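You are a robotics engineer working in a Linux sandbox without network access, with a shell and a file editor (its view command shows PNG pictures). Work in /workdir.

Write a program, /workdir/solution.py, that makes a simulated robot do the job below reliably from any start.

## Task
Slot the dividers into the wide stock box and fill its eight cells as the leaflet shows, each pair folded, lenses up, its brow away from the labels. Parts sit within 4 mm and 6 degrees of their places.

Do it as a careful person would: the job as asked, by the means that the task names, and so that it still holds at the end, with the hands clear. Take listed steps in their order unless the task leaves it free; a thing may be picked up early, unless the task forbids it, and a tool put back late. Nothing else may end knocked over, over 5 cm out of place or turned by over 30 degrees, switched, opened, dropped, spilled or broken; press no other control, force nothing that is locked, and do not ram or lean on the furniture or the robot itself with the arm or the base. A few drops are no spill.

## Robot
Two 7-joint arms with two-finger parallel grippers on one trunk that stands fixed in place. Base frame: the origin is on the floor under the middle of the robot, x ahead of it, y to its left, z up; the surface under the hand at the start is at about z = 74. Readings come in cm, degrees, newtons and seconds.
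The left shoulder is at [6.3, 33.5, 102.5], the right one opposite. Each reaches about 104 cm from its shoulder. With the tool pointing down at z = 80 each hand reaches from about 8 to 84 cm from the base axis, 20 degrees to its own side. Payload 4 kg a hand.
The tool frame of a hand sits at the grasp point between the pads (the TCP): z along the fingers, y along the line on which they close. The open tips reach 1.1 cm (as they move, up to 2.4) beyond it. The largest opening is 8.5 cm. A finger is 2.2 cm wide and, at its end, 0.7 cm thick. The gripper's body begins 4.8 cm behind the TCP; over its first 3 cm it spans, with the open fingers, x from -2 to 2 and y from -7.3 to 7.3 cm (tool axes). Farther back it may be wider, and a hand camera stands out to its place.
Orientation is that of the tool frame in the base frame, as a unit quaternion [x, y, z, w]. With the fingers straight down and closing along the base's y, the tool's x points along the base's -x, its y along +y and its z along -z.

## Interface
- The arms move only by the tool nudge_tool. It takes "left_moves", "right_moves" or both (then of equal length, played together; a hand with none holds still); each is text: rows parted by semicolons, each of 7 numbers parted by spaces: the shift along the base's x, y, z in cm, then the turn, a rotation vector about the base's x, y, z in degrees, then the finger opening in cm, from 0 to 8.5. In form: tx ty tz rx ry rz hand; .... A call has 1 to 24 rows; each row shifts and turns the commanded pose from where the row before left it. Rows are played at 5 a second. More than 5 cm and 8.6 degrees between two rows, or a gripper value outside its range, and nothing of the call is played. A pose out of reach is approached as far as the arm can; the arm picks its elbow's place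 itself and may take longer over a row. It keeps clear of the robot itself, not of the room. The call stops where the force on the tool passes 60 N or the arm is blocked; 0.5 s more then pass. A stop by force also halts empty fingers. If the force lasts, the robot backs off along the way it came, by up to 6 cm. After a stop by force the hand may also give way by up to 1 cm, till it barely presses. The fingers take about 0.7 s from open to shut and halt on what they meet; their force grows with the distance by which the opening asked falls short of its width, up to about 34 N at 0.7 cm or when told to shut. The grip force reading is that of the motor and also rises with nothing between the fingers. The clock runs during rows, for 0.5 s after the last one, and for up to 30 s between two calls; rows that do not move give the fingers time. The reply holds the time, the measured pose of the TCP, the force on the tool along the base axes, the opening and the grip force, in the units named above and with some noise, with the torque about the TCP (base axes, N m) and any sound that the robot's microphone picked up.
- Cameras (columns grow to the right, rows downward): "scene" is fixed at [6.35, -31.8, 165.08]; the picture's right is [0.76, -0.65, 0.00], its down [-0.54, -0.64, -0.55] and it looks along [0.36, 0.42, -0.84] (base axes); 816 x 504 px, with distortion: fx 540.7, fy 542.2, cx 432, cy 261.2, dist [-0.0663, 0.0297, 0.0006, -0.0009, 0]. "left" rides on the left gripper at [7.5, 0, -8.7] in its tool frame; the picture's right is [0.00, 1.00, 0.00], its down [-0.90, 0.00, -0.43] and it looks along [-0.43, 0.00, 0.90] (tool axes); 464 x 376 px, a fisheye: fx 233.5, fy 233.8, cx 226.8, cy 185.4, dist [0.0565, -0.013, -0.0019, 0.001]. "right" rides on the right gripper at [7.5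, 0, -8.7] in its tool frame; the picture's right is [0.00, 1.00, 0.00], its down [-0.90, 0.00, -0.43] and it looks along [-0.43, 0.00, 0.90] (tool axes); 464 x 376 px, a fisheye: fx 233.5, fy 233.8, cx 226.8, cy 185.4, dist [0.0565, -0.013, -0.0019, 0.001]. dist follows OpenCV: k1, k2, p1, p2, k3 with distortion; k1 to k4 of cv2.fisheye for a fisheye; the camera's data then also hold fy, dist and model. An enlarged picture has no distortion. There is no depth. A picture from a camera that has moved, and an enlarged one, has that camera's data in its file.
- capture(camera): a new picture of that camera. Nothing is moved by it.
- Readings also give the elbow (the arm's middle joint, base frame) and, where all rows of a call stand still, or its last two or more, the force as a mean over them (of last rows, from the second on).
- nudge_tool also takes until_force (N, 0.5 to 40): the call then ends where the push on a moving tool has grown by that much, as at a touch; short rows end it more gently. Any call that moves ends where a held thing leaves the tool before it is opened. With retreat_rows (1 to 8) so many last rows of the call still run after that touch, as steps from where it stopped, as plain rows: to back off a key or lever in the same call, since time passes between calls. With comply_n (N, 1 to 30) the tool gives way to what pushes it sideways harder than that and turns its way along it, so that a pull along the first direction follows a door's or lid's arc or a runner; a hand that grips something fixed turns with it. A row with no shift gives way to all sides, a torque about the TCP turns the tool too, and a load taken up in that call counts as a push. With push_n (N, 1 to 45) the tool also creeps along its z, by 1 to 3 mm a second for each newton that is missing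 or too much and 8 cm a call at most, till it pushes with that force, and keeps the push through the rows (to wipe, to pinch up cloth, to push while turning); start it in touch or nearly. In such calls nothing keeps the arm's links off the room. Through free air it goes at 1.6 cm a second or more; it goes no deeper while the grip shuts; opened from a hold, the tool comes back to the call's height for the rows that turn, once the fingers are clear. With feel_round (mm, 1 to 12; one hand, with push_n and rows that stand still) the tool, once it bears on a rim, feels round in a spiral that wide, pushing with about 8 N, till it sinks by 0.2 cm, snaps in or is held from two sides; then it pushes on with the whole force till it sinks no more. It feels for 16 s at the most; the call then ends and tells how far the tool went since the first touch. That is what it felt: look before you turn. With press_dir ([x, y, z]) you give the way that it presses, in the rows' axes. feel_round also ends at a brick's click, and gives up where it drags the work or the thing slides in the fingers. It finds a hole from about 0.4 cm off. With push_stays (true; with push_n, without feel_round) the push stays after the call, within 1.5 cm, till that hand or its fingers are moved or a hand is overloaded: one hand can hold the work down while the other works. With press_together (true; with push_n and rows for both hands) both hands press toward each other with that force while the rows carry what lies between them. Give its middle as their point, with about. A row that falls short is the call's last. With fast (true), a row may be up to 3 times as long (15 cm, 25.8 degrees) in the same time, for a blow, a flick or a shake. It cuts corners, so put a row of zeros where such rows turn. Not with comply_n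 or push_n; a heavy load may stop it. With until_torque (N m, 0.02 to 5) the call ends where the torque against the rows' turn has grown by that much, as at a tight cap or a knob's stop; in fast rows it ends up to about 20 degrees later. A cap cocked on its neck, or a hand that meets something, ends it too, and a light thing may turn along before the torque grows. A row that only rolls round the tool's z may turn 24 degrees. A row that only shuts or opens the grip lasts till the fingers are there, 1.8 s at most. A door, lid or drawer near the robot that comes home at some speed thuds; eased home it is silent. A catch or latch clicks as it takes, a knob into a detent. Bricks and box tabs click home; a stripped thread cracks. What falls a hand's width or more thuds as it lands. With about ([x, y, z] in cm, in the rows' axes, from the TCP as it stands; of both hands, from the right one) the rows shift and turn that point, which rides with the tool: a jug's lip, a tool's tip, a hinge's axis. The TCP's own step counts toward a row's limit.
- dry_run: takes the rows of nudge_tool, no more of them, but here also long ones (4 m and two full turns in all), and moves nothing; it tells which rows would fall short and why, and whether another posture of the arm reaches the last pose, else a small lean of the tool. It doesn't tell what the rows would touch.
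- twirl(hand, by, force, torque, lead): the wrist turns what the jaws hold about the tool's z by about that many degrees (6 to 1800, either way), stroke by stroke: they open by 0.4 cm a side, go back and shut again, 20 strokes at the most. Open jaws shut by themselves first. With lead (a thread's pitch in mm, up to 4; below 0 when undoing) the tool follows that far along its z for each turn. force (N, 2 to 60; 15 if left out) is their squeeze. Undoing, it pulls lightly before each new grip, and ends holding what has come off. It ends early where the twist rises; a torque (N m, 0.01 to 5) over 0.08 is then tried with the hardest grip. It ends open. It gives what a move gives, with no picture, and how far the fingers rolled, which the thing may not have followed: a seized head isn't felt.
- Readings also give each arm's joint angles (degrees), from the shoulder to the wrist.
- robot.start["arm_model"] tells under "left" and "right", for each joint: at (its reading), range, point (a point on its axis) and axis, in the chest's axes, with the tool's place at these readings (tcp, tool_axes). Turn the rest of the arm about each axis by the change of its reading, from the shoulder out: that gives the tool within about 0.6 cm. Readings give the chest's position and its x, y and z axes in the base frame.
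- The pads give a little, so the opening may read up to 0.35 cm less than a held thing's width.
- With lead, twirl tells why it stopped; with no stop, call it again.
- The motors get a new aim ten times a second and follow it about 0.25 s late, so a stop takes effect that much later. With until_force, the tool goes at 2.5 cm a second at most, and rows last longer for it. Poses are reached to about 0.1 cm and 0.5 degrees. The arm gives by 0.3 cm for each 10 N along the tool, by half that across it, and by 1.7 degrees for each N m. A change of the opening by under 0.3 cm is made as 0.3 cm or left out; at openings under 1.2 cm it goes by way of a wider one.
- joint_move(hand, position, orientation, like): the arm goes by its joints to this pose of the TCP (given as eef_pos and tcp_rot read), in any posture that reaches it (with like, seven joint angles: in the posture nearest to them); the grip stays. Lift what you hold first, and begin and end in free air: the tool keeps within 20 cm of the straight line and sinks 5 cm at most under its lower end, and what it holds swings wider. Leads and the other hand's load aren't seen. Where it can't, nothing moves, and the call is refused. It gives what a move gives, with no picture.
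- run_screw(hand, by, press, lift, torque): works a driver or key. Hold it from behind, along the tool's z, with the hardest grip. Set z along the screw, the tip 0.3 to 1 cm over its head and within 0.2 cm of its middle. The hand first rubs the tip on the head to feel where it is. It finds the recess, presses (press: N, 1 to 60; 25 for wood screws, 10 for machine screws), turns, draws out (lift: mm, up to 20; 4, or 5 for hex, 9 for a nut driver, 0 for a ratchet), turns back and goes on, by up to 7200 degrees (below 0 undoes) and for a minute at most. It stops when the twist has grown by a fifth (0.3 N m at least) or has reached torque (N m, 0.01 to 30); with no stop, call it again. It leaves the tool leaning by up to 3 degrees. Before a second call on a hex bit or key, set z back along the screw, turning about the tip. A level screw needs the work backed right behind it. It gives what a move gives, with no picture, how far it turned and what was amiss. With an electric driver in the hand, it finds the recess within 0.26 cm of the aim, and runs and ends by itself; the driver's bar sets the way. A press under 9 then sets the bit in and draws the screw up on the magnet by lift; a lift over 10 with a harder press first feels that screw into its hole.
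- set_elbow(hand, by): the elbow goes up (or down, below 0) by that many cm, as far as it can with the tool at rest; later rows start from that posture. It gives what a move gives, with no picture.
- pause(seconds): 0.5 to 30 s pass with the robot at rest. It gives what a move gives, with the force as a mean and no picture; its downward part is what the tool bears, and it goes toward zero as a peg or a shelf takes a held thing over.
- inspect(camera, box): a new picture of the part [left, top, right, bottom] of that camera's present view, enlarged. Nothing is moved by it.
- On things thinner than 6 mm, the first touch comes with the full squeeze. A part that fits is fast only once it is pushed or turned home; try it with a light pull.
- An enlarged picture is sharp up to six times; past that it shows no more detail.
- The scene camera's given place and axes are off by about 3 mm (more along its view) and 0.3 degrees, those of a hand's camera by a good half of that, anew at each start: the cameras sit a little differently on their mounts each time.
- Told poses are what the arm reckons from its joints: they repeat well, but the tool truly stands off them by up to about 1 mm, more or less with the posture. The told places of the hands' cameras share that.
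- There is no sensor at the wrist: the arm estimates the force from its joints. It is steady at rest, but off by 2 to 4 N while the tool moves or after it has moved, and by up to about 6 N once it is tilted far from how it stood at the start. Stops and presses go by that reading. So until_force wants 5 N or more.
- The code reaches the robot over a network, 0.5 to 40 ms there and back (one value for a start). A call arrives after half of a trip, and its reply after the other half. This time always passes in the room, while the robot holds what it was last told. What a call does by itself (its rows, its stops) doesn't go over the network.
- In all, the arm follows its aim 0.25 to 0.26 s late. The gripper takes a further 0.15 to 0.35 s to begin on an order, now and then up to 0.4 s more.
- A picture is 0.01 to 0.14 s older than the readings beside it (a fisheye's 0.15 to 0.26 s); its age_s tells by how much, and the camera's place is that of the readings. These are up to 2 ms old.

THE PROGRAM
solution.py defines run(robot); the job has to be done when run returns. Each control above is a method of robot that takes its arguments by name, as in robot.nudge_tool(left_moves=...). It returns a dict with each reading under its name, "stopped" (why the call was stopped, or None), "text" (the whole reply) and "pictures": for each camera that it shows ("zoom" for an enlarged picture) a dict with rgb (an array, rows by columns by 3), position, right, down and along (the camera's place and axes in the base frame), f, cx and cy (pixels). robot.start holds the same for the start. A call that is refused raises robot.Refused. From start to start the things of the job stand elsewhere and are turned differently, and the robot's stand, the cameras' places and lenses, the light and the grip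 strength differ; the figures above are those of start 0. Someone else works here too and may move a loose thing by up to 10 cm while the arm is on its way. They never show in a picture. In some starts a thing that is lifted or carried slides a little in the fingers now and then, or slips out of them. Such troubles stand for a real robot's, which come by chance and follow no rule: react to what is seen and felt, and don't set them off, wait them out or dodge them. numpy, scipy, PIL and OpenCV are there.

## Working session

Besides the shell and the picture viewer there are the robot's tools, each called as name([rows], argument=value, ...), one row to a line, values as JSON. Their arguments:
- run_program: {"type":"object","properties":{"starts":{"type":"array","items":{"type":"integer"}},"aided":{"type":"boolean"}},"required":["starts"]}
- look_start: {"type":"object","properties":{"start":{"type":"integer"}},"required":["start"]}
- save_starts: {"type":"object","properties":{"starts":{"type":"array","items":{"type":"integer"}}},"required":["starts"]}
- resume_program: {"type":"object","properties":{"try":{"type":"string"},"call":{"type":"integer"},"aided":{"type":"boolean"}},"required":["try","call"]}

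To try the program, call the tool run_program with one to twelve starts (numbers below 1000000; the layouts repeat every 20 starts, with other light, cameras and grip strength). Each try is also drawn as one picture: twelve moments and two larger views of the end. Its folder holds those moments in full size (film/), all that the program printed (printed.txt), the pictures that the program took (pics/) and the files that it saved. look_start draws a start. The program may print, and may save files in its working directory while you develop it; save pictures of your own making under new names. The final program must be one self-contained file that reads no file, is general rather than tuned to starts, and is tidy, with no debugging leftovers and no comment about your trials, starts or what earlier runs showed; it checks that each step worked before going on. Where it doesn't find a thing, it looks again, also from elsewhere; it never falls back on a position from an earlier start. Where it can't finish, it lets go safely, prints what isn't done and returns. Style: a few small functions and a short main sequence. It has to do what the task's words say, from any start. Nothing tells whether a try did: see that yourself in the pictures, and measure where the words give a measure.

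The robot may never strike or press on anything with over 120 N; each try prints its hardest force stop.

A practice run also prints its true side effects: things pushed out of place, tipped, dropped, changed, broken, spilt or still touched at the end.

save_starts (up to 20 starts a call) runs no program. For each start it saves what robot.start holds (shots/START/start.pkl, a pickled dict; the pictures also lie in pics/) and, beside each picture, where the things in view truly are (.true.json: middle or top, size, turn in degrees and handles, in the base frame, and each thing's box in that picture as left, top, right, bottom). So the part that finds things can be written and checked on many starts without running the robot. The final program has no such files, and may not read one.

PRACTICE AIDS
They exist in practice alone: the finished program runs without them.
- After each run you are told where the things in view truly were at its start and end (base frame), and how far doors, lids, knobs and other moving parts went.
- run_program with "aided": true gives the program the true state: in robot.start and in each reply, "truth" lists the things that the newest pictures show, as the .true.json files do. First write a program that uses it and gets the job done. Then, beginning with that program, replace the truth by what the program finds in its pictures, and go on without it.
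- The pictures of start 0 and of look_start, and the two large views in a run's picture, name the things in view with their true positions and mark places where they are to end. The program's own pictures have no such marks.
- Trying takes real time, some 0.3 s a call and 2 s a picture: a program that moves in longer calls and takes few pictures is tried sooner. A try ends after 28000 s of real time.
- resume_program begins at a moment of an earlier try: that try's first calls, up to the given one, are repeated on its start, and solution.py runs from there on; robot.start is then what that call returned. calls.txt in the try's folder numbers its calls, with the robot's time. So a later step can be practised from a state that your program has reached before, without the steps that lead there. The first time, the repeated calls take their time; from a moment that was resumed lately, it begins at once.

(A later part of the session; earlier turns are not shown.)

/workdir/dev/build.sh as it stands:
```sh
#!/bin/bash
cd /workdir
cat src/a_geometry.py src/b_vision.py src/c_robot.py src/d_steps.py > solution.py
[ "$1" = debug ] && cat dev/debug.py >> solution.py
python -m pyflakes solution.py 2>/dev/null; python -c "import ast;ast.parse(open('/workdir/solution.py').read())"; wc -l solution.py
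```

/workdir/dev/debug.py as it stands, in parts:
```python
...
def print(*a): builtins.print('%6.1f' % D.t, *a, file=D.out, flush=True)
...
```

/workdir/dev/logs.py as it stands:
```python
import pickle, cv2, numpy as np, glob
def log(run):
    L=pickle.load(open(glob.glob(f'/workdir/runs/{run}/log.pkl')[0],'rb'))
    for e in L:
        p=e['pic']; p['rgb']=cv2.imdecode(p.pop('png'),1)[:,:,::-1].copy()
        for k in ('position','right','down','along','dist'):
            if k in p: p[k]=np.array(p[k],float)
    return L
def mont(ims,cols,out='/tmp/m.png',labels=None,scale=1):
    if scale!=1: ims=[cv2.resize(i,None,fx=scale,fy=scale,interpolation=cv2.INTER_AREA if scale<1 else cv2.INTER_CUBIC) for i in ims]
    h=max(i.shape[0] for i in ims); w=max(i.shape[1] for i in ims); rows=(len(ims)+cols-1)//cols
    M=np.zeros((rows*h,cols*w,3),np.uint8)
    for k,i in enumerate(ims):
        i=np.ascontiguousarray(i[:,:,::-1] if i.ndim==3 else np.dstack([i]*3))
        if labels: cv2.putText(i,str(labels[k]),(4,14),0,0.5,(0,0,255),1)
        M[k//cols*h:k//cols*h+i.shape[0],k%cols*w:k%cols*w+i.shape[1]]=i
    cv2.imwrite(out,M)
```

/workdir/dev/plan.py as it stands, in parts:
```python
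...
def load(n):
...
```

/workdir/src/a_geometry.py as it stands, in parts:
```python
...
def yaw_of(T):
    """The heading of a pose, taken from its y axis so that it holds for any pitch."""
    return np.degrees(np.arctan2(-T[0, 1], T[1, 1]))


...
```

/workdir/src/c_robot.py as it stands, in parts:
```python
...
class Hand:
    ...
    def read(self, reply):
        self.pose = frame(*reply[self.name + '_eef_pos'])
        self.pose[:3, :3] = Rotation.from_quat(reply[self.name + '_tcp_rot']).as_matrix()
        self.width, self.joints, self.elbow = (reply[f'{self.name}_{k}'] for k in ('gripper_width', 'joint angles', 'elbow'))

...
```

```bash
cd /workdir; cat dev/debug.py; cat dev/brief.sh; dev/build.sh debug
```

```text
# ======== development wrapper
import builtins, pickle, time, traceback
class D: pass
class Cap(BaseException): pass
def print(*a): builtins.print('%6.1f' % D.t, *a, file=D.out, flush=True)
def _f(a, n=2): return '[' + ' '.join('%.*f' % (n, v) for v in np.ravel(a)) + ']'
class _Robot:
    def __init__(s, r): s.r, s.start, s.Refused, s.n = r, r.start, r.Refused, 0
    def __getattr__(s, n):
        def f(**k):
            if D.t > D.cap: raise Cap()
            r = getattr(s.r, n)(**k); s.n += 1; D.t = r.get('t', D.t); D.calls = s.n
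            if n == 'capture':
                pic = dict(r['pictures'][k['camera']]); pic['png'] = cv2.imencode('.png', pic.pop('rgb')[:, :, ::-1])[1]
                D.truth = r.get('truth') or []
                h = [h for h in D.bench.hands if h.name == k['camera']][0]
                tag = [f.name for f in traceback.extract_stack() if f.name not in ('f', 'view', 'glance', 'look', 'g', '<genexpr>', 'best_of')][-1]
                D.log.append(dict(tag=tag, cur=D.cur, hand=h.name, pic=pic, tool=h.pose.copy(), mount=h.mount.copy(), box=D.bench.box, width=h.width, truth=D.truth, t=D.t, call=s.n))
                _note()
            else:
                D.reply = r
                if D.bench.box is not None: D.el = max(D.el, apply(inv(D.bench.box), r['left_elbow'])[1])
                h = D.bench.hand.name
                D.J.append((s.n, D.t, h, r[h + '_eef_pos'], r[h + '_tcp_rot'], r[h + '_joint angles'], r[h + '_elbow'], r[h + '_ft_force']))
                if n != 'nudge_tool' and D.t > 20: print('   ', n, h, _f(D.bench.hand.joints, 0), '->', _f(r[h + '_joint angles'], 0))
                if r['stopped']: print('    stop call', s.n, h, r[h + '_eef_pos'], 'F', r[h + '_ft_force'], 'w', r[h + '_gripper_width'], r['stopped'][11:110])
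            return r
        return f
def _true(name, near):
    l = sorted([t for t in D.truth if t['name'] == name], key=lambda t: norm(np.array(t['centre']) - near))
    return l[0] if l else None
def _note():
    for t in D.truth:
        if t['name'] == 'wide stock box': D.box = frame(*t['centre'][:2], 78.4, (t['yaw'] + 45) % 90 - 45)
        if 'glasses' in t['name']:
            o = D.known.get(t['name'])
            if o and t['name'] != D.cur and norm(np.subtract(o['centre'], t['centre'])) > 0.25: print('  TRUTH moved', t['name'], o['centre'], t['centre'], t['yaw'], t['tilt'])
            D.known[t['name']] = t
def _boxerr(): return _f(difference(D.box, D.bench.box)[[0, 1, 2, 5]]) if any(t['name'] == 'wide stock box' for t in D.truth) else ''
def _pairerr(name, T):
    t = _true(' '.join(name), T[:3, 3])
    if t is None: return ''
    return 'err ' + _f(np.r_[T[:3, 3] - t['centre'], (yaw_of(T) - t['yaw'] - 90 + 180) % 360 - 180]) + ' tilt %.0f/%.0f' % (np.degrees(np.arccos(T[2, 2])), t['tilt'])
def _wrap(owner, name, after=None, before=None):
    old = owner[name] if isinstance(owner, dict) else getattr(owner, name)
    def g(*a, **k):
        if before: before(*a, **k)
        r = old(*a, **k)
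        if after: after(r, *a, **k)
        return r
    owner.__setitem__(name, g) if isinstance(owner, dict) else setattr(owner, name, g)
_G = globals()
def _cur(c): D.cur = c; print('==', c, 'call', D.calls)
def _div(T, bench, kind, rough, hand):
    t = _true(kind + ' divider', T[:3, 3] - [0, 0, 2.1]); s = ''
    if t: s = 'err ' + _f(apply(inv(T), np.add(t['centre'], [0, 0, 2.1]))) + ' true top %.1f tilt %d' % (t['foot_top_z'][1], t['tilt'])
    E = inv(bench.box) @ T
    print('  divider at', _f(E[:3, 3]), 'yaw %.1f pitch %.1f' % (yaw_of(E), pitch_of(E)), 'from rough', _f(difference(rough, T)[:3]), s, 'box', _boxerr())
def _loc(r, bench, name):
    print('  located score %.2f' % D.score, 'to cell', _f(difference(bench.box @ CELLS[name], r[0])), _pairerr(name, r[0]), 'box', _boxerr())
def _fitbox(r, view, T, *a, **k):
    D.log[-1]['support'] = r[0]
    if r[0] < 0.7 and D.bench.box is not None and not a[1:]: print('    box support %.2f' % r[0], D.log[-1]['tag'], len(D.log) - 1)
def _score(r, *a): D.score = r[0]
def _best(r, *a): D.best = r
def _held(r, view, hand, name, grasp):
    print('  held score %.2f' % D.best[0], _f(difference(grasp, r[0])), 'w', hand.width, _pairerr(name, hand.pose @ inv(r[0])), 'box', _boxerr())
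def _feel(r, hand, *p):
    if abs(r) > 0.15: print('    feel left %.2f' % r, 'w', hand.width)
def _go(r, hand, *p, **k):
    if not r and not D.reply['stopped']: print('    SHORT', hand.name, _f(hand.pose[:3, 3]), _f(p[-1][:3, 3]), _f(hand.joints, 0), _f(hand.posture(p[-1]), 0))
def _plan(r, bench, name, T, *a):
    print('  plan', r[0].name, 'grasp', _f((r[1] @ frame(z=TIP - DEPTH))[:3, 3]), 'axis', _f(r[1][:3, 2]), 'flip', r[1][0, 0] < 0, 'place', None if r[2] is None else (_f((inv(bench.box) @ r[2])[:3, 3]), round(pitch_of(r[2]))))
_wrap(_G, 'slot_divider', before=lambda b, k, p: _cur(k + ' divider ' + p))
_wrap(_G, 'fill_cell', before=lambda b, n: _cur(' '.join(n)))
_wrap(_G, 'locate_divider', _div)
_wrap(_G, 'stands_at', lambda r, T, P, L, *a: abs(difference(P, T)[1]) < 2 and print('    ends', _f(apply(inv(P) @ T, [[-L / 2, 0, 0], [L / 2, 0, 0]])[:, 1:]), r))
_wrap(_G, 'plan_divider', lambda r, *a: print('  plan', r[0].name, 'yaw', round(yaw_of(r[1])), 'grasp', _f(r[2][:3, 3])))
_wrap(_G, 'locate_pair', _loc)
_wrap(_G, 'plan_pair', _plan)
_wrap(_G, 'range_pair', lambda r, b, n, T, v: print('  range %.2f' % D.score, _f(difference(T, r)), _pairerr(n, r)))
_wrap(_G, 'fit_box', _fitbox)
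_wrap(_G, 'fit_pair', _score)
_wrap(_G, 'best_of', _best)
_wrap(_G, 'held_grasps', _held)
_wrap(_G, 'confirm_pair', lambda r, h, n, T: print('  confirm %.2f' % D.score, _f(difference(T, r)), _pairerr(n, r)))
_wrap(Hand, 'feel', _feel)
_wrap(Hand, 'go', _go)
_wrap(Bench, 'find_box', lambda r, b: print('box', _f(b.box[:3, 3]), '%.1f' % yaw_of(b.box), _boxerr()))
_wrap(Bench, 'calibrate', lambda r, b, h: print('calibrated', _f(b.box[:3, 3]), '%.1f' % yaw_of(b.box), _boxerr()))
_wrap(Bench, 'survey', lambda r, b: print('survey', len(b.views)))
_wrap(Bench, '__init__', lambda r, b, robot: setattr(D, 'bench', b))
_run = run
def run(robot):
    D.out, D.t, D.log, D.truth, D.known, D.cur, D.box, D.el, D.calls = open('out.txt', 'w'), 0, [], [], {}, None, None, 0, 0
    D.cap, D.J = 1100, []
    t0, c0 = time.time(), time.process_time()
    try: _run(_Robot(robot))
    except Cap: print('TIME CAP')
    except Exception: print(traceback.format_exc())
    finally:
        print('real %.0f cpu %.0f calls %d pics %d elbow %.0f' % (time.time() - t0, time.process_time() - c0, D.calls, len(D.log), D.el))
        pickle.dump(D.log, open('log.pkl', 'wb')); pickle.dump(D.J, open('joints.pkl', 'wb'))
#!/bin/bash
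grep -v '    ends\|^left_\|^right_\|^r$\|^[a-z_]*$' /workdir/runs/$1/out.txt | cut -c1-170 | sed 's/row [0-9]* (.* hand): the force.*//; s/ box $//; s/ t: .*//'
1132 solution.py
```

run_program(starts=[77,60,71,63,68,69], aided=true)

```text
start 77: the program ran to its end; ended at 614 s after 411 calls; force stops 0; side effects: none; picture: runs/019_start77/film.png
truly, at the start (base frame, cm): brown divider middle [48.0, -39.7, 77.0], turned 0.0 degrees; white divider middle [60.1, -1.3, 77.0], turned -90.0 degrees; brown divider middle [48.0, -43.2, 77.0], turned 0.0 degrees; white divider middle [63.2, -1.3, 77.0], turned -90.0 degrees; brown divider middle [48.0, -46.7, 77.0], turned 0.0 degrees; white divider middle [66.3, -1.3, 77.0], turned -90.0 degrees; red sunglasses middle [62.3, -28.1, 76.2], turned -94.0 degrees; yellow sunglasses middle [37.4, 25.5, 76.2], turned -94.0 degrees; green sunglasses middle [45.7, -28.1, 76.2], turned -96.0 degrees; blue sunglasses middle [54.0, 25.5, 76.2], turned -96.0 degrees; red reading glasses middle [71.0, 31.4, 75.5], turned -104.0 degrees; yellow reading glasses middle [54.1, -28.1, 76.2], turned -88.0 degrees; green reading glasses middle [45.8, 25.5, 76.2], turned -88.0 degrees; blue reading glasses middle [37.5, -28.1, 76.2], turned -85.0 degrees; right temple arm middle [54.6, -27.5, 75.7], turned to 87.6 degrees (shut 88.0, open 0.0); left temple arm middle [54.6, -28.5, 75.1], turned to 85.0 degrees (shut 85.0, open 0.0)
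truly, at the end (base frame, cm): brown divider middle [45.1, 14.7, 77.4], turned 0.0 degrees; white divider middle [39.2, -0.2, 77.4], turned -90.0 degrees; brown divider middle [45.1, -0.2, 77.4], turned 0.0 degrees; white divider middle [45.1, -0.2, 77.4], turned -90.0 degrees; brown divider middle [45.1, -15.1, 77.4], turned 0.0 degrees; white divider middle [51.0, -0.2, 77.4], turned -90.0 degrees; red sunglasses middle [36.2, 7.4, 76.6], turned -90.0 degrees; yellow sunglasses middle [42.2, 7.1, 76.6], turned -89.0 degrees; green sunglasses middle [48.0, 7.1, 76.6], turned -90.0 degrees; blue sunglasses middle [54.0, 7.2, 76.6], turned -90.0 degrees; red reading glasses middle [36.3, -7.7, 76.6], turned -90.0 degrees; yellow reading glasses middle [42.2, -7.6, 76.6], turned -90.0 degrees; green reading glasses middle [48.3, -7.8, 76.6], turned -90.0 degrees; blue reading glasses middle [54.0, -7.7, 76.6], turned -90.0 degrees; right temple arm middle [37.0, 7.9, 76.1], turned to 87.6 degrees (shut 88.0, open 0.0); left temple arm middle [36.8, -8.2, 75.5], turned to 85.0 degrees (shut 85.0, open 0.0)
truly, parts that move: right temple arm turns from 88 (shut) to 0 (open) degrees: 87.6 at the start, 87.4 to 87.7 on the way, 87.6 at the end; left temple arm turns from 85 (shut) to 0 (open) degrees: 85 at the start, 84.6 to 85 on the way, 85 at the end; right temple arm turns from 88 (shut) to 0 (open) degrees: 87.6 at the start, 87.6 to 87.6 on the way, 87.6 at the end; right temple arm turns from 88 (shut) to 0 (open) degrees: 87.6 at the start, 87.6 to 87.6 on the way, 87.6 at the end; right temple arm turns from 88 (shut) to 0 (open) degrees: 87.6 at the start, 87.6 to 87.6 on the way, 87.6 at the end; left temple arm turns from 85 (shut) to 0 (open) degrees: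 85 at the start, 85 to 85 on the way, 85 at the end; left temple arm turns from 85 (shut) to 0 (open) degrees: 85 at the start, 85 to 85 on the way, 85 at the end; right temple arm turns from 88 (shut) to 0 (open) degrees: 87.6 at the start, 87.6 to 87.6 on the way, 87.6 at the end

start 60: the program ran to its end; ended at 637 s after 425 calls; force stops 0; side effects: none; picture: runs/019_start60/film.png
truly, at the start (base frame, cm): brown divider middle [48.0, -24.7, 77.0], turned 0.0 degrees; white divider middle [60.1, 13.7, 77.0], turned -90.0 degrees; brown divider middle [48.0, -28.2, 77.0], turned 0.0 degrees; white divider middle [63.2, 13.7, 77.0], turned -90.0 degrees; brown divider middle [48.0, -31.7, 77.0], turned 0.0 degrees; white divider middle [66.3, 13.7, 77.0], turned -90.0 degrees; red sunglasses middle [62.3, -13.1, 76.2], turned -94.0 degrees; yellow sunglasses middle [37.4, 40.5, 76.2], turned -94.0 degrees; green sunglasses middle [45.7, -13.1, 76.2], turned -96.0 degrees; blue sunglasses middle [54.0, 40.5, 76.2], turned -96.0 degrees; red reading glasses middle [62.4, 40.5, 76.2], turned -85.0 degrees; yellow reading glasses middle [54.1, -13.1, 76.2], turned -88.0 degrees; green reading glasses middle [45.8, 40.5, 76.2], turned -88.0 degrees; blue reading glasses middle [37.5, -13.1, 76.2], turned -85.0 degrees; right temple arm middle [46.3, 41.1, 75.7], turned to 87.6 degrees (shut 88.0, open 0.0); left temple arm middle [46.3, 40.1, 75.1], turned to 85.0 degrees (shut 85.0, open 0.0)
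truly, at the end (base frame, cm): brown divider middle [45.1, 28.8, 77.4], turned 0.0 degrees; white divider middle [39.3, 13.9, 77.4], turned -90.0 degrees; brown divider middle [45.2, 13.9, 77.4], turned 0.0 degrees; white divider middle [45.2, 13.9, 77.4], turned -90.0 degrees; brown divider middle [45.3, -1.0, 77.4], turned 0.0 degrees; white divider middle [51.1, 13.9, 77.4], turned -90.0 degrees; red sunglasses middle [36.3, 21.3, 76.6], turned -90.0 degrees; yellow sunglasses middle [42.2, 21.3, 76.6], turned -90.0 degrees; green sunglasses middle [48.2, 21.1, 76.6], turned -89.0 degrees; blue sunglasses middle [53.9, 21.2, 76.6], turned -91.0 degrees; red reading glasses middle [36.4, 6.4, 76.6], turned -90.0 degrees; yellow reading glasses middle [42.4, 6.5, 76.6], turned -89.0 degrees; green reading glasses middle [48.1, 6.4, 76.6], turned -90.0 degrees; blue reading glasses middle [54.1, 6.4, 76.6], turned -90.0 degrees; right temple arm middle [37.1, 21.8, 76.1], turned to 87.6 degrees (shut 88.0, open 0.0); left temple arm middle [36.9, 6.0, 75.5], turned to 85.0 degrees (shut 85.0, open 0.0)
truly, parts that move: right temple arm turns from 88 (shut) to 0 (open) degrees: 87.6 at the start, 87.5 to 87.7 on the way, 87.6 at the end; left temple arm turns from 85 (shut) to 0 (open) degrees: 85 at the start, 84.6 to 85 on the way, 85 at the end; right temple arm turns from 88 (shut) to 0 (open) degrees: 87.6 at the start, 87.6 to 87.6 on the way, 87.6 at the end; right temple arm turns from 88 (shut) to 0 (open) degrees: 87.6 at the start, 87.6 to 87.6 on the way, 87.6 at the end; right temple arm turns from 88 (shut) to 0 (open) degrees: 87.6 at the start, 87.6 to 87.6 on the way, 87.6 at the end; right temple arm turns from 88 (shut) to 0 (open) degrees: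 87.6 at the start, 87.6 to 87.6 on the way, 87.6 at the end; left temple arm turns from 85 (shut) to 0 (open) degrees: 85 at the start, 85 to 85 on the way, 85 at the end; left temple arm turns from 85 (shut) to 0 (open) degrees: 85 at the start, 85 to 85 on the way, 85 at the end

start 71: the program ran to its end; ended at 417 s after 280 calls; force stops 0; side effects: none; picture: runs/019_start71/film.png
truly, at the start (base frame, cm): brown divider middle [58.0, -24.7, 77.0], turned 0.0 degrees; white divider middle [70.1, 13.7, 77.0], turned -90.0 degrees; brown divider middle [58.0, -28.2, 77.0], turned 0.0 degrees; white divider middle [73.2, 13.7, 77.0], turned -90.0 degrees; brown divider middle [58.0, -31.7, 77.0], turned 0.0 degrees; white divider middle [76.3, 13.7, 77.0], turned -90.0 degrees; red sunglasses middle [72.3, -13.1, 76.2], turned -94.0 degrees; yellow sunglasses middle [47.4, 40.5, 76.2], turned -94.0 degrees; green sunglasses middle [55.7, -13.1, 76.2], turned -96.0 degrees; blue sunglasses middle [64.0, 40.5, 76.2], turned -96.0 degrees; red reading glasses middle [82.7, 38.0, 75.3], turned 11.0 degrees; yellow reading glasses middle [64.1, -13.1, 76.2], turned -88.0 degrees; green reading glasses middle [55.8, 40.5, 76.2], turned -88.0 degrees; blue reading glasses middle [47.5, -13.1, 76.2], turned -85.0 degrees; right temple arm middle [47.9, -12.5, 75.7], turned to 87.6 degrees (shut 88.0, open 0.0); left temple arm middle [48.0, -13.5, 75.1], turned to 85.0 degrees (shut 85.0, open 0.0)
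truly, at the end (base frame, cm): brown divider middle [55.4, 11.8, 75.0], turned 0.0 degrees; white divider middle [56.3, 13.7, 78.5], turned -90.0 degrees; brown divider middle [48.3, -17.2, 81.7], turned -3.0 degrees; white divider middle [73.2, 13.7, 77.0], turned -90.0 degrees; brown divider middle [57.9, -31.7, 77.0], turned 0.0 degrees; white divider middle [76.3, 13.7, 77.0], turned -90.0 degrees; red sunglasses middle [72.3, -13.1, 76.2], turned -94.0 degrees; yellow sunglasses middle [47.4, 40.5, 76.2], turned -94.0 degrees; blue sunglasses middle [64.0, 40.5, 76.2], turned -96.0 degrees; red reading glasses middle [82.7, 38.0, 75.3], turned 11.0 degrees; yellow reading glasses middle [64.0, -13.1, 76.2], turned -89.0 degrees; green reading glasses middle [55.7, 40.5, 76.2], turned -88.0 degrees; wide stock box middle [48.3, -17.5, 79.6], turned -94.0 degrees; right temple arm middle [56.2, 41.1, 75.7], turned to 87.6 degrees (shut 88.0, open 0.0); left temple arm middle [56.3, 40.1, 75.1], turned to 85.0 degrees (shut 85.0, open 0.0); left temple arm middle [64.6, -13.5, 75.1], turned to 85.0 degrees (shut 85.0, open 0.0)
truly, parts that move: right temple arm turns from 88 (shut) to 0 (open) degrees: 87.6 at the start, 87.6 to 87.6 on the way, 87.6 at the end; left temple arm turns from 85 (shut) to 0 (open) degrees: 85 at the start, 85 to 85 on the way, 85 at the end; right temple arm turns from 88 (shut) to 0 (open) degrees: 87.6 at the start, 87.6 to 87.6 on the way, 87.6 at the end; right temple arm turns from 88 (shut) to 0 (open) degrees: 87.6 at the start, 87.6 to 87.6 on the way, 87.6 at the end; right temple arm turns from 88 (shut) to 0 (open) degrees: 87.6 at the start, 87.6 to 87.6 on the way, 87.6 at the end; right temple arm turns from 88 (shut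) to 0 (open) degrees: 87.6 at the start, 87.6 to 87.6 on the way, 87.6 at the end; left temple arm turns from 85 (shut) to 0 (open) degrees: 85 at the start, 85 to 85 on the way, 85 at the end; left temple arm turns from 85 (shut) to 0 (open) degrees: 85 at the start, 85 to 85 on the way, 85 at the end

start 63: the program ran to its end; ended at 470 s after 317 calls; force stops 0; side effects: none; picture: runs/019_start63/film.png
truly, at the start (base frame, cm): brown divider middle [38.0, -39.7, 77.0], turned 0.0 degrees; white divider middle [50.1, -1.3, 77.0], turned -90.0 degrees; brown divider middle [38.0, -43.2, 77.0], turned 0.0 degrees; white divider middle [53.2, -1.3, 77.0], turned -90.0 degrees; brown divider middle [38.0, -46.7, 77.0], turned 0.0 degrees; white divider middle [56.3, -1.3, 77.0], turned -90.0 degrees; red sunglasses middle [52.3, -28.1, 76.2], turned -94.0 degrees; yellow sunglasses middle [27.4, 25.5, 76.2], turned -94.0 degrees; green sunglasses middle [35.7, -28.1, 76.2], turned -96.0 degrees; blue sunglasses middle [44.0, 25.5, 76.2], turned -96.0 degrees; red reading glasses middle [52.4, 25.5, 76.2], turned -85.0 degrees; yellow reading glasses middle [44.1, -28.1, 76.2], turned -88.0 degrees; green reading glasses middle [35.8, 25.5, 76.2], turned -88.0 degrees; blue reading glasses middle [27.5, -28.1, 76.2], turned -85.0 degrees; right temple arm middle [44.6, -27.5, 75.7], turned to 87.6 degrees (shut 88.0, open 0.0); left temple arm middle [44.6, -28.5, 75.1], turned to 85.0 degrees (shut 85.0, open 0.0)
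truly, at the end (base frame, cm): brown divider middle [35.2, 13.9, 77.4], turned 0.0 degrees; white divider middle [29.2, -0.9, 77.4], turned -90.0 degrees; brown divider middle [35.1, -1.0, 77.4], turned 0.0 degrees; white divider middle [35.1, -0.9, 77.4], turned -90.0 degrees; brown divider middle [35.1, -15.9, 77.4], turned 0.0 degrees; white divider middle [41.0, -1.0, 77.4], turned -90.0 degrees; red sunglasses middle [26.2, 6.6, 76.6], turned -90.0 degrees; yellow sunglasses middle [32.1, 6.4, 76.6], turned -92.0 degrees; green sunglasses middle [37.9, 6.4, 76.6], turned -90.0 degrees; blue sunglasses middle [43.9, 6.4, 76.6], turned -90.0 degrees; red reading glasses middle [26.2, -8.4, 76.6], turned -90.0 degrees; yellow reading glasses middle [32.1, -8.4, 76.6], turned -90.0 degrees; green reading glasses middle [37.9, -8.3, 76.6], turned -89.0 degrees; blue reading glasses middle [43.8, -8.4, 76.6], turned -91.0 degrees; right temple arm middle [38.7, 7.0, 76.1], turned to 87.6 degrees (shut 88.0, open 0.0); right temple arm middle [44.7, 6.9, 76.1], turned to 87.6 degrees (shut 88.0, open 0.0)
truly, parts that move: right temple arm turns from 88 (shut) to 0 (open) degrees: 87.6 at the start, 87.5 to 87.7 on the way, 87.6 at the end; left temple arm turns from 85 (shut) to 0 (open) degrees: 85 at the start, 84.9 to 85 on the way, 85 at the end; right temple arm turns from 88 (shut) to 0 (open) degrees: 87.6 at the start, 87.6 to 87.6 on the way, 87.6 at the end; right temple arm turns from 88 (shut) to 0 (open) degrees: 87.6 at the start, 87.6 to 87.6 on the way, 87.6 at the end; right temple arm turns from 88 (shut) to 0 (open) degrees: 87.6 at the start, 87.6 to 87.6 on the way, 87.6 at the end; right temple arm turns from 88 (shut) to 0 (open) degrees: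 87.6 at the start, 87.6 to 87.6 on the way, 87.6 at the end; right temple arm turns from 88 (shut) to 0 (open) degrees: 87.6 at the start, 87.6 to 87.6 on the way, 87.6 at the end; left temple arm turns from 85 (shut) to 0 (open) degrees: 85 at the start, 85 to 85 on the way, 85 at the end

start 68: the program ran to its end; ended at 505 s after 345 calls; force stops 0; side effects: none; picture: runs/019_start68/film.png
truly, at the start (base frame, cm): brown divider middle [48.0, -29.7, 77.0], turned 0.0 degrees; white divider middle [60.1, 8.7, 77.0], turned -90.0 degrees; brown divider middle [48.0, -33.2, 77.0], turned 0.0 degrees; white divider middle [63.2, 8.7, 77.0], turned -90.0 degrees; brown divider middle [48.0, -36.7, 77.0], turned 0.0 degrees; white divider middle [66.3, 8.7, 77.0], turned -90.0 degrees; red sunglasses middle [62.3, -18.1, 76.2], turned -94.0 degrees; yellow sunglasses middle [37.4, 35.5, 76.2], turned -94.0 degrees; green sunglasses middle [45.7, -18.1, 76.2], turned -96.0 degrees; blue sunglasses middle [54.0, 35.5, 76.2], turned -96.0 degrees; red reading glasses middle [62.4, 35.5, 76.2], turned -85.0 degrees; yellow reading glasses middle [54.1, -18.1, 76.2], turned -88.0 degrees; green reading glasses middle [45.8, 35.5, 76.2], turned -88.0 degrees; blue reading glasses middle [37.5, -18.1, 76.2], turned -85.0 degrees; right temple arm middle [46.2, 36.1, 75.7], turned to 87.6 degrees (shut 88.0, open 0.0); left temple arm middle [46.3, 35.1, 75.1], turned to 85.0 degrees (shut 85.0, open 0.0)
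truly, at the end (base frame, cm): brown divider middle [45.0, 23.9, 77.4], turned -1.0 degrees; white divider middle [39.0, 9.1, 77.4], turned -91.0 degrees; brown divider middle [44.8, 9.0, 77.4], turned -1.0 degrees; white divider middle [44.8, 9.0, 77.4], turned -91.0 degrees; brown divider middle [44.6, -5.9, 77.4], turned -1.0 degrees; white divider middle [50.7, 8.9, 77.4], turned -91.0 degrees; red sunglasses middle [36.2, 16.5, 76.6], turned -91.0 degrees; yellow sunglasses middle [41.9, 16.4, 76.6], turned -90.0 degrees; green sunglasses middle [47.9, 16.3, 76.6], turned -91.0 degrees; blue sunglasses middle [53.8, 16.2, 76.6], turned -91.0 degrees; red reading glasses middle [35.8, 1.4, 76.6], turned -91.0 degrees; yellow reading glasses middle [41.8, 1.6, 76.6], turned -91.0 degrees; green reading glasses middle [47.6, 1.5, 76.6], turned -91.0 degrees; blue reading glasses middle [53.6, 1.5, 76.6], turned -90.0 degrees; left temple arm middle [36.4, 1.0, 75.5], turned to 85.0 degrees (shut 85.0, open 0.0); left temple arm middle [42.3, 1.2, 75.5], turned to 85.0 degrees (shut 85.0, open 0.0)
truly, parts that move: right temple arm turns from 88 (shut) to 0 (open) degrees: 87.6 at the start, 87.5 to 87.7 on the way, 87.7 at the end; left temple arm turns from 85 (shut) to 0 (open) degrees: 85 at the start, 84.9 to 85 on the way, 85 at the end; right temple arm turns from 88 (shut) to 0 (open) degrees: 87.6 at the start, 87.6 to 87.6 on the way, 87.6 at the end; right temple arm turns from 88 (shut) to 0 (open) degrees: 87.6 at the start, 87.6 to 87.6 on the way, 87.6 at the end; right temple arm turns from 88 (shut) to 0 (open) degrees: 87.6 at the start, 87.6 to 87.6 on the way, 87.6 at the end; right temple arm turns from 88 (shut) to 0 (open) degrees: 87.6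 at the start, 87.6 to 87.6 on the way, 87.6 at the end; left temple arm turns from 85 (shut) to 0 (open) degrees: 85 at the start, 85 to 85 on the way, 85 at the end; left temple arm turns from 85 (shut) to 0 (open) degrees: 85 at the start, 85 to 85 on the way, 85 at the end

start 69: the program ran to its end; ended at 463 s after 320 calls; force stops 0; side effects: none; picture: runs/019_start69/film.png
truly, at the start (base frame, cm): brown divider middle [53.0, -39.7, 77.0], turned 0.0 degrees; white divider middle [65.1, -1.3, 77.0], turned -90.0 degrees; brown divider middle [53.0, -43.2, 77.0], turned 0.0 degrees; white divider middle [68.2, -1.3, 77.0], turned -90.0 degrees; brown divider middle [53.0, -46.7, 77.0], turned 0.0 degrees; white divider middle [71.3, -1.3, 77.0], turned -90.0 degrees; red sunglasses middle [67.3, -28.1, 76.2], turned -94.0 degrees; yellow sunglasses middle [42.4, 25.5, 76.2], turned -94.0 degrees; green sunglasses middle [50.7, -28.1, 76.2], turned -96.0 degrees; blue sunglasses middle [59.0, 25.5, 76.2], turned -96.0 degrees; red reading glasses middle [67.4, 25.5, 76.2], turned -85.0 degrees; yellow reading glasses middle [59.1, -28.1, 76.2], turned -88.0 degrees; green reading glasses middle [50.8, 25.5, 76.2], turned -88.0 degrees; blue reading glasses middle [42.5, -28.1, 76.2], turned -85.0 degrees; right temple arm middle [51.3, 26.1, 75.7], turned to 87.6 degrees (shut 88.0, open 0.0); left temple arm middle [51.3, 25.1, 75.1], turned to 85.0 degrees (shut 85.0, open 0.0)
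truly, at the end (base frame, cm): brown divider middle [50.4, 14.4, 77.4], turned -1.0 degrees; white divider middle [44.3, -0.4, 77.4], turned -91.0 degrees; brown divider middle [50.2, -0.5, 77.4], turned -1.0 degrees; white divider middle [50.2, -0.4, 77.4], turned -91.0 degrees; brown divider middle [50.0, -15.3, 77.4], turned -1.0 degrees; white divider middle [56.1, -0.5, 77.4], turned -91.0 degrees; red sunglasses middle [41.4, 7.1, 76.6], turned -91.0 degrees; yellow sunglasses middle [47.3, 7.0, 76.6], turned -90.0 degrees; green sunglasses middle [53.1, 7.0, 76.6], turned -90.0 degrees; blue sunglasses middle [59.2, 6.7, 76.6], turned -91.0 degrees; red reading glasses middle [41.2, -7.9, 76.6], turned -91.0 degrees; yellow reading glasses middle [47.1, -7.9, 76.6], turned -91.0 degrees; green reading glasses middle [53.2, -8.0, 76.6], turned -90.0 degrees; blue reading glasses middle [59.0, -7.8, 76.6], turned -90.0 degrees; right temple arm middle [42.2, 7.6, 76.1], turned to 87.6 degrees (shut 88.0, open 0.0); left temple arm middle [41.8, -8.4, 75.5], turned to 85.0 degrees (shut 85.0, open 0.0)
truly, parts that move: right temple arm turns from 88 (shut) to 0 (open) degrees: 87.6 at the start, 87.5 to 87.7 on the way, 87.6 at the end; left temple arm turns from 85 (shut) to 0 (open) degrees: 85 at the start, 84.9 to 85 on the way, 85 at the end; right temple arm turns from 88 (shut) to 0 (open) degrees: 87.6 at the start, 87.6 to 87.6 on the way, 87.6 at the end; right temple arm turns from 88 (shut) to 0 (open) degrees: 87.6 at the start, 87.6 to 87.6 on the way, 87.6 at the end; right temple arm turns from 88 (shut) to 0 (open) degrees: 87.6 at the start, 87.6 to 87.6 on the way, 87.6 at the end; right temple arm turns from 88 (shut) to 0 (open) degrees: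 87.6 at the start, 87.6 to 87.6 on the way, 87.6 at the end; right temple arm turns from 88 (shut) to 0 (open) degrees: 87.6 at the start, 87.6 to 87.6 on the way, 87.6 at the end; left temple arm turns from 85 (shut) to 0 (open) degrees: 85 at the start, 85 to 85 on the way, 85 at the end
```

```bash
cd /workdir; dev/brief.sh 019_start71 | head -90
```

```text
  25.1 box [55.68 13.77 78.37] -0.1 
  29.2 calibrated [55.57 13.83 78.27] -0.1 [0.07 0.13 -0.13 -0.11]
  37.7 calibrated [55.46 13.81 78.22] 0.1 [-0.04 0.11 -0.18 0.05]
  59.4 survey 10
  59.4 == brown divider left call 37
  59.4   plan right yaw 0 grasp [-6.62 0.00 0.32]
  65.6   divider at [2.47 -38.57 0.70] yaw -0.5 pitch -0.0 from rough [-1.93 -0.17 0.00] err [-0.14 0.14 0.16] true top 79.1 tilt 0
  84.0   plan left yaw 0 grasp [-0.62 0.00 0.32]
  92.2   divider at [0.00 14.93 0.76] yaw 0.1 pitch -1.1 from rough [0.00 0.29 -0.33] err [-0.10 -0.02 0.48] true top 79.5 tilt 0
  92.2 == brown divider middle call 56
  92.2   plan right yaw 0 grasp [-0.62 0.00 0.32]
  98.5   divider at [2.90 -42.23 0.71] yaw 0.2 pitch -0.0 from rough [-0.63 -0.08 0.02] err [-0.15 0.06 0.15] true top 79.1 tilt 0
 112.7     stop call 69 right [54.86, 14.12, 80.93] F [-0.6, 1.5, -0.7] w 0.32 
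 113.7     stop call 70 right [54.86, 14.12, 80.93] F [0.0, 0.4, 0.6] w 0.32 
 113.7     feel left 1.41 w 0.32
 113.7 middle brown divider: it did not go down
 119.4     stop call 73 right [57.54, -28.16, 85.49] F [-0.5, -0.4, 0.3] w 0.28 
 120.5     stop call 74 right [57.57, -28.25, 85.47] F [-1.9, 0.0, -0.1] w 0.28 
 120.5     feel left 6.18 w 0.28
 125.2     box support 0.14 recover 24
 125.2   plan right yaw 0 grasp [-0.62 0.00 0.32]
 138.1 middle brown divider: it does not stand where it was
 141.1     box support 0.45 recover 31
 141.1   plan right yaw 0 grasp [-0.62 0.00 0.32]
 152.7 middle brown divider: it does not stand where it was
 155.8     box support 0.37 recover 38
 170.3     box support 0.11 survey 44
 180.9 survey 10
 180.9   plan right yaw 0 grasp [-0.62 0.00 0.32]
 186.7     box support 0.00 locate_divider 49
 188.5   divider at [2.63 -25.43 2.89] yaw -0.3 pitch 0.0 from rough [0.53 -0.23 2.19] err [-0.28 -0.16 0.73] true top 81.9 tilt 7
 192.0     stop call 133 right [57.41, -11.26, 82.55] F [-0.7, 1.9, 1.6] w 1.36 
 193.0     stop call 134 right [57.43, -11.3, 82.53] F [-1.8, 1.8, 0.6] w 1.36 
 193.0     feel left 1.04 w 1.36
 198.3     box support 0.23 insert_divider 51
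 206.6   plan right yaw 0 grasp [-0.62 0.00 0.32]
 212.8     box support 0.31 locate_divider 52
 214.4     box support 0.35 locate_divider 53
 214.4   divider at [0.00 0.07 0.31] yaw 0.1 pitch 0.0 from rough [0.00 0.07 -0.79] err [-0.35 0.03 0.50] true top 79.1 tilt 0 box [-2.75 40.26 -0.11 0.55]
 214.4 == brown divider right call 147
 214.4   plan right yaw 0 grasp [-0.62 0.00 0.32]
 222.8   divider at [9.10 -23.56 2.18] yaw 0.3 pitch 0.0 from rough [-2.05 -0.41 1.48] err [-6.82 -16.39 4.13] true top 86.0 tilt 9
 231.0     box support 0.44 insert_divider 56
 238.5   plan right yaw 0 grasp [-0.62 0.00 0.32]
 241.7     box support 0.37 locate_divider 58
 241.7   divider at [-0.00 -14.68 1.55] yaw -0.3 pitch -0.7 from rough [0.00 0.22 0.45] err [-0.43 14.78 -0.72] true top 79.1 tilt 0
 241.7 == white divider near call 166
 241.7   plan left yaw 180 grasp [-2.82 0.00 0.32]
 249.3     set_elbow left [1 25 50 103 -22 62 56] -> [-17 21 23 102 -9 59 44]
 255.2     box support 0.14 locate_divider 60
 255.2   divider at [14.56 -0.22 0.70] yaw -89.3 pitch -0.0 from rough [-0.10 0.05 -0.00] err [0.07 -0.11 0.11] true top 79.1 tilt 0 box [6.85 31.50 -0.11 -0.45]
 263.9     box support 0.21 insert_divider 61
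 268.8     stop call 180 left [49.73, 16.79, 81.47] F [-1.7, -0.5, 0.2] w 0.28 
 269.8     stop call 181 left [49.76, 16.76, 81.42] F [-1.1, 0.6, 0.7] w 0.28 
 269.8     feel left 1.93 w 0.28
 269.8 near white divider: it did not go down
 276.9     stop call 184 left [70.16, 16.58, 79.93] F [-1.2, -0.1, 0.1] w 0.28 
 277.9     stop call 185 left [70.17, 16.59, 79.93] F [0.2, -0.4, 0.4] w 0.28 
 277.9     feel left 0.64 w 0.28
 284.3     box support 0.25 recover 62
 284.3   plan left yaw 180 grasp [-2.82 0.00 0.32]
 290.5     box support 0.03 locate_divider 64
 290.5   divider at [14.01 -0.17 1.43] yaw -89.2 pitch -2.4 from rough [-0.05 -0.55 0.73] err [0.12 0.24 0.08] true top 80.6 tilt 9 box [6.95 31.90 -0.11 -0.45]
 299.0     box support 0.23 insert_divider 65
 304.6     stop call 201 left [56.52, 16.53, 80.52] F [-0.6, -1.5, 1.1] w 0.28 
 305.7     stop call 202 left [56.58, 16.47, 80.45] F [-0.3, -0.5, 2.2] w 0.28 
 305.7     feel left 0.81 w 0.28
 308.9   plan left yaw 180 grasp [-2.82 0.00 0.32]
 310.6     box support 0.41 locate_divider 66
 311.9     box support 0.38 locate_divider 67
 311.9   divider at [-5.56 0.00 2.16] yaw -90.2 pitch -4.7 from rough [-0.00 0.34 1.06] err [0.09 -0.13 0.10] true top 82.1 tilt 5 box [13.04 31.86 -0.07 0.45]
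 320.1     box support 0.53 insert_divider 68
 325.5     stop call 216 left [56.37, 16.64, 80.56] F [-1.3, -0.7, 2.7] w 0.28 
 326.6     stop call 217 left [56.39, 16.59, 80.52] F [0.7, -1.6, 2.6] w 0.28 
 326.6     feel left 0.92 w 0.28
 329.8   plan left yaw 180 grasp [-2.82 0.00 0.32]
 331.7     box support 0.40 locate_divider 69
 333.0     box support 0.38 locate_divider 70
 333.0   divider at [-5.79 -0.00 2.21] yaw -90.1 pitch -4.0 from rough [0.00 0.11 1.11] err [-0.01 -0.10 0.06] true top 82.1 tilt 5 box [13.04 31.76 -0.07 0.45]
 341.6     box support 0.53 insert_divider 71
 346.9     stop call 231 left [56.28, 16.45, 80.65] F [0.0, -1.5, 1.0] w 0.28 
 348.0     stop call 232 left [56.3, 16.39, 80.64] F [0.3, -1.1, 0.6] w 0.28 
 348.0     feel left 1.09 w 0.28
 351.2   plan left yaw 180 grasp [-2.82 0.00 0.32]
 352.6     box support 0.40 locate_divider 72
 353.9     box support 0.38 locate_divider 73
 353.9   divider at [-5.81 0.00 1.99] yaw -89.4 pitch -4.7 from rough [-0.00 0.09 0.89] err [0.11 -0.19 0.27] true top 82.1 tilt 5 box [13.14 31.67 -0.07 0.45]
 362.2     box support 0.53 insert_divider 74
 367.7     stop call 246 left [56.27, 16.52, 80.39] F [1.5, -1.3, -0.7] w 0.28 
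 368.8     stop call 247 left [56.41, 16.58, 80.28] F [0.7, -1.3, 2.0] w 0.28 
```

View /workdir/runs/019_start71/film.png

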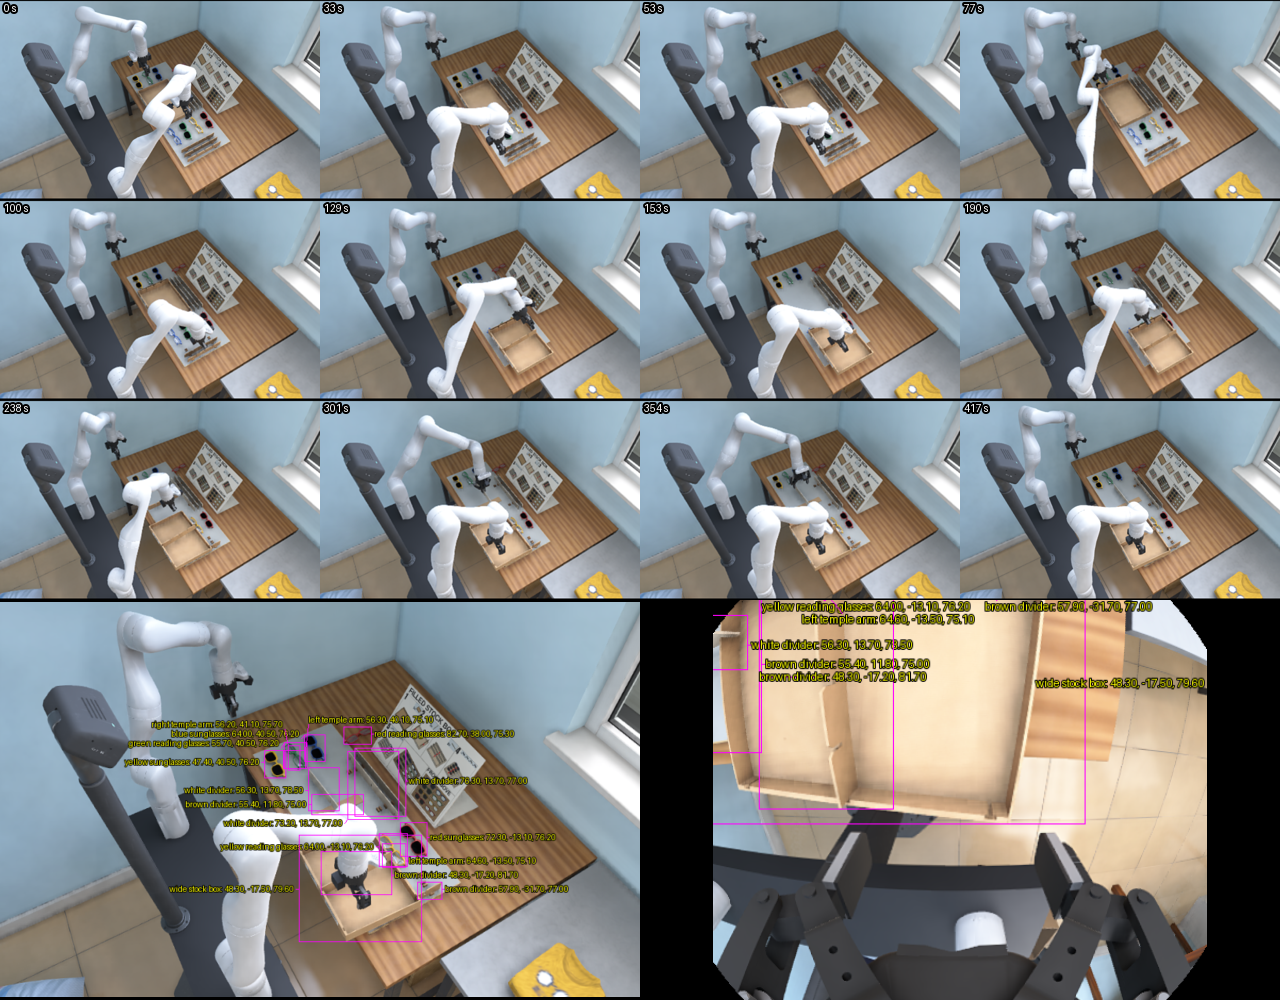

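```bash
cd /workdir; cat dev/com.py; cat > /tmp/t.py <<'E'
exec(open('/workdir/dev/com.py').read())
L=log('019_start71')
for i,e in enumerate(L[:26]):
    b=e['box']
    tb=[t for t in e['truth'] if t['name']=='wide stock box']
    print(i,e['tag'],e['call'],e['hand'],None if b is None else np.round(b[:3,3],2),None if b is None else round(yaw_of(b),2),e.get('support'),[(t['centre'],t['yaw']) for t in tb])
import pickle
for j in pickle.load(open('/workdir/runs/019_start71/joints.pkl','rb')):
    if 60<=j[0]<=76: print(j[0],j[1],j[3],j[4],j[7])
E
python /tmp/t.py; sed -n 60,76p runs/019_start71/calls.txt | cut -c1-400
```

```text
import sys; sys.path.insert(0,'/workdir/dev')
from logs import *
for f in ('a_geometry','b_vision','c_robot','d_steps'): exec(open('/workdir/src/%s.py'%f).read())
np.set_printoptions(precision=2,suppress=True,linewidth=170)
def V(e): return View(e['pic'],e['tool'],e['mount'],e['width'])
def crop(e,v,Ts,name,half=60,scale=5,mask=False):
    c=v.project(Ts[0][:3,3]).astype(int); im=e['pic']['rgb'].copy()
    M=np.array([[scale,0,(half-c[0])*scale+(scale-1)/2],[0,scale,(half-c[1])*scale+(scale-1)/2]],float)
    out=cv2.warpAffine(im,M,(2*half*scale,2*half*scale),flags=cv2.INTER_CUBIC)
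    if mask:
        m=cv2.warpAffine(v.tint(name[0]),M,(2*half*scale,2*half*scale),flags=cv2.INTER_NEAREST).astype(np.uint8)
        cs,_=cv2.findContours(m,cv2.RETR_LIST,cv2.CHAIN_APPROX_NONE); cv2.drawContours(out,cs,-1,(255,255,255),1)
    for T,col in zip(Ts,((0,255,0),(0,255,255),(255,0,255))):
        for p in v.project(apply(T,WIRES[name[1]][::2,:3]))@M[:,:2].T+M[:,2]: cv2.circle(out,tuple(p.round().astype(int)),1,col,-1)
    return out
0 find_box 5 right None None 1.0 []
1 find_box 6 left None None 0.7962962962962963 []
2 calibrate 9 right [55.68 13.77 78.37] -0.1 0.9833333333333333 [([55.5, 13.7, 76.6], -90.0)]
3 calibrate 11 right [55.67 13.93 78.4 ] -0.29 0.8172043010752689 [([55.5, 13.7, 76.6], -90.0)]
4 calibrate 14 left [55.57 13.83 78.27] -0.11 0.9666666666666667 [([55.5, 13.7, 76.6], -90.0)]
5 calibrate 16 left [55.32 13.83 78.28] 0.13 0.8387096774193549 [([55.5, 13.7, 76.6], -90.0)]
6 survey 18 left [55.46 13.81 78.22] 0.05 None []
7 survey 20 left [55.46 13.81 78.22] 0.05 None []
8 survey 22 left [55.46 13.81 78.22] 0.05 None []
9 survey 24 left [55.46 13.81 78.22] 0.05 None []
10 survey 26 left [55.46 13.81 78.22] 0.05 None [([55.5, 13.7, 76.6], -90.0)]
11 survey 28 left [55.46 13.81 78.22] 0.05 0.9894736842105263 [([55.5, 13.7, 76.6], -90.0)]
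12 survey 31 right [55.47 13.71 78.24] 0.29 None []
13 survey 33 right [55.47 13.71 78.24] 0.29 None []
14 survey 35 right [55.47 13.71 78.24] 0.29 None []
15 survey 37 right [55.47 13.71 78.24] 0.29 None []
16 locate_divider 39 right [55.47 13.71 78.24] 0.29 None []
17 locate_divider 41 right [55.47 13.71 78.24] 0.29 None []
18 insert_divider 47 right [55.47 13.71 78.24] 0.29 0.9074074074074074 []
19 locate_divider 54 left [55.57 13.73 78.24] -0.16 None []
20 locate_divider 56 left [55.57 13.73 78.24] -0.16 0.9529411764705882 []
21 locate_divider 59 right [55.51 13.99 78.25] -0.36 None []
22 locate_divider 61 right [55.51 13.99 78.25] -0.36 None []
23 insert_divider 67 right [55.51 13.99 78.25] -0.36 0.9868421052631579 [([55.5, 14.0, 76.6], -90.0)]
24 recover 77 right [55.65 14.1  78.29] -0.45 0.30092592592592593 []
25 locate_divider 79 right [55.65 14.1  78.29] -0.45 None [([57.6, -26.5, 80.4], -90.0)]
60 98.5 [53.6, -28.2, 88.68] [0.992, 0.002, 0.125, 0.0] [0.4, 0.5, -0.8]
62 100.1 [57.53, -28.2, 82.29] [0.992, -0.003, 0.128, -0.001] [0.2, 0.9, -2.5]
63 101.9 [57.52, -28.29, 79.27] [0.991, 0.002, 0.132, 0.001] [-0.6, 1.9, 0.8]
64 103.6 [57.52, -28.28, 79.29] [0.991, 0.002, 0.132, 0.0] [-0.1, 2.2, 1.5]
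65 105.1 [57.45, -28.3, 87.1] [0.991, 0.002, 0.132, 0.001] [-0.2, 3.5, -1.1]
66 108.0 [54.98, 14.0, 87.13] [0.991, -0.003, 0.133, -0.001] [-0.3, 2.1, 0.6]
68 109.1 [54.91, 14.01, 86.15] [0.986, 0.0, 0.166, 0.002] [-1.0, -0.5, 0.1]
69 112.7 [54.86, 14.12, 80.93] [0.991, -0.002, 0.135, -0.001] [-0.6, 1.5, -0.7]
70 113.7 [54.86, 14.12, 80.93] [0.991, -0.002, 0.132, -0.001] [0.0, 0.4, 0.6]
71 114.8 [54.94, 14.05, 80.96] [0.991, 0.002, 0.132, 0.0] [0.3, 0.6, -0.9]
72 117.9 [57.43, -28.26, 87.11] [0.991, 0.0, 0.131, 0.002] [-0.8, 2.0, -1.1]
73 119.4 [57.54, -28.16, 85.49] [0.991, 0.001, 0.131, 0.003] [-0.5, -0.4, 0.3]
74 120.5 [57.57, -28.25, 85.47] [0.991, 0.001, 0.131, 0.003] [-1.9, 0.0, -0.1]
75 122.0 [57.47, -28.2, 85.47] [0.991, -0.001, 0.134, -0.001] [-1.9, 0.2, -0.2]
76 125.2 [50.39, 14.1, 91.99] [0.993, -0.001, 0.119, 0.0] [-1.0, 0.1, -1.2]
60 98.5 s nudge_tool
61 98.5 s capture
62 100.1 s nudge_tool
63 101.9 s nudge_tool
64 103.6 s nudge_tool
65 105.1 s nudge_tool
66 108.0 s nudge_tool
67 108.0 s capture
68 109.1 s nudge_tool
69 112.7 s nudge_tool
70 113.7 s nudge_tool
71 114.8 s nudge_tool
72 117.9 s nudge_tool
73 119.4 s nudge_tool
74 120.5 s nudge_tool
75 122.0 s nudge_tool
76 125.2 s nudge_tool
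```

```bash
cd /workdir; ls runs | tr '\n' ' '; ls runs/00[1-3]*/pics | head -80; for r in runs/01[4-9]*; do echo $r $(grep -c 'divider: it did not go down' $r/out.txt); done | awk '$2>0'
```

```text
002_start1 003_start3 004_start3 005_start3 006_start3 007_start3 008_start3 009_start3 010_start0 010_start1 010_start4 011_start0 012_start0 012_start1 013_start10 013_start11 013_start15 013_start16 013_start17 013_start18 013_start19 013_start2 013_start4 013_start5 013_start6 013_start7 014_start0 014_start11 014_start17 014_start2 015_start20 015_start22 015_start31 015_start37 016_start20 016_start21 016_start22 016_start24 016_start31 016_start37 017_start22 017_start23 017_start24 017_start31 017_start37 017_start38 018_start40 018_start42 018_start44 018_start51 018_start57 018_start58 019_start60 019_start63 019_start68 019_start69 019_start71 019_start77 runs/002_start1/pics:
000_left.json
000_left.png
000_right.json
000_right.png
000_scene.json
000_scene.png

runs/003_start3/pics:
000_left.json
000_left.png
000_right.json
000_right.png
000_scene.json
000_scene.png
001_zoom.json
001_zoom.png
002_zoom.json
002_zoom.png
003_zoom.json
003_zoom.png
004_zoom.json
004_zoom.png
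005_zoom.json
005_zoom.png
006_zoom.json
006_zoom.png
runs/014_start0 1
runs/014_start17 3
runs/015_start20 7
runs/015_start22 8
runs/015_start31 8
runs/015_start37 4
runs/016_start20 2
runs/016_start21 1
runs/016_start22 6
runs/016_start37 1
runs/017_start38 2
runs/019_start71 2
```

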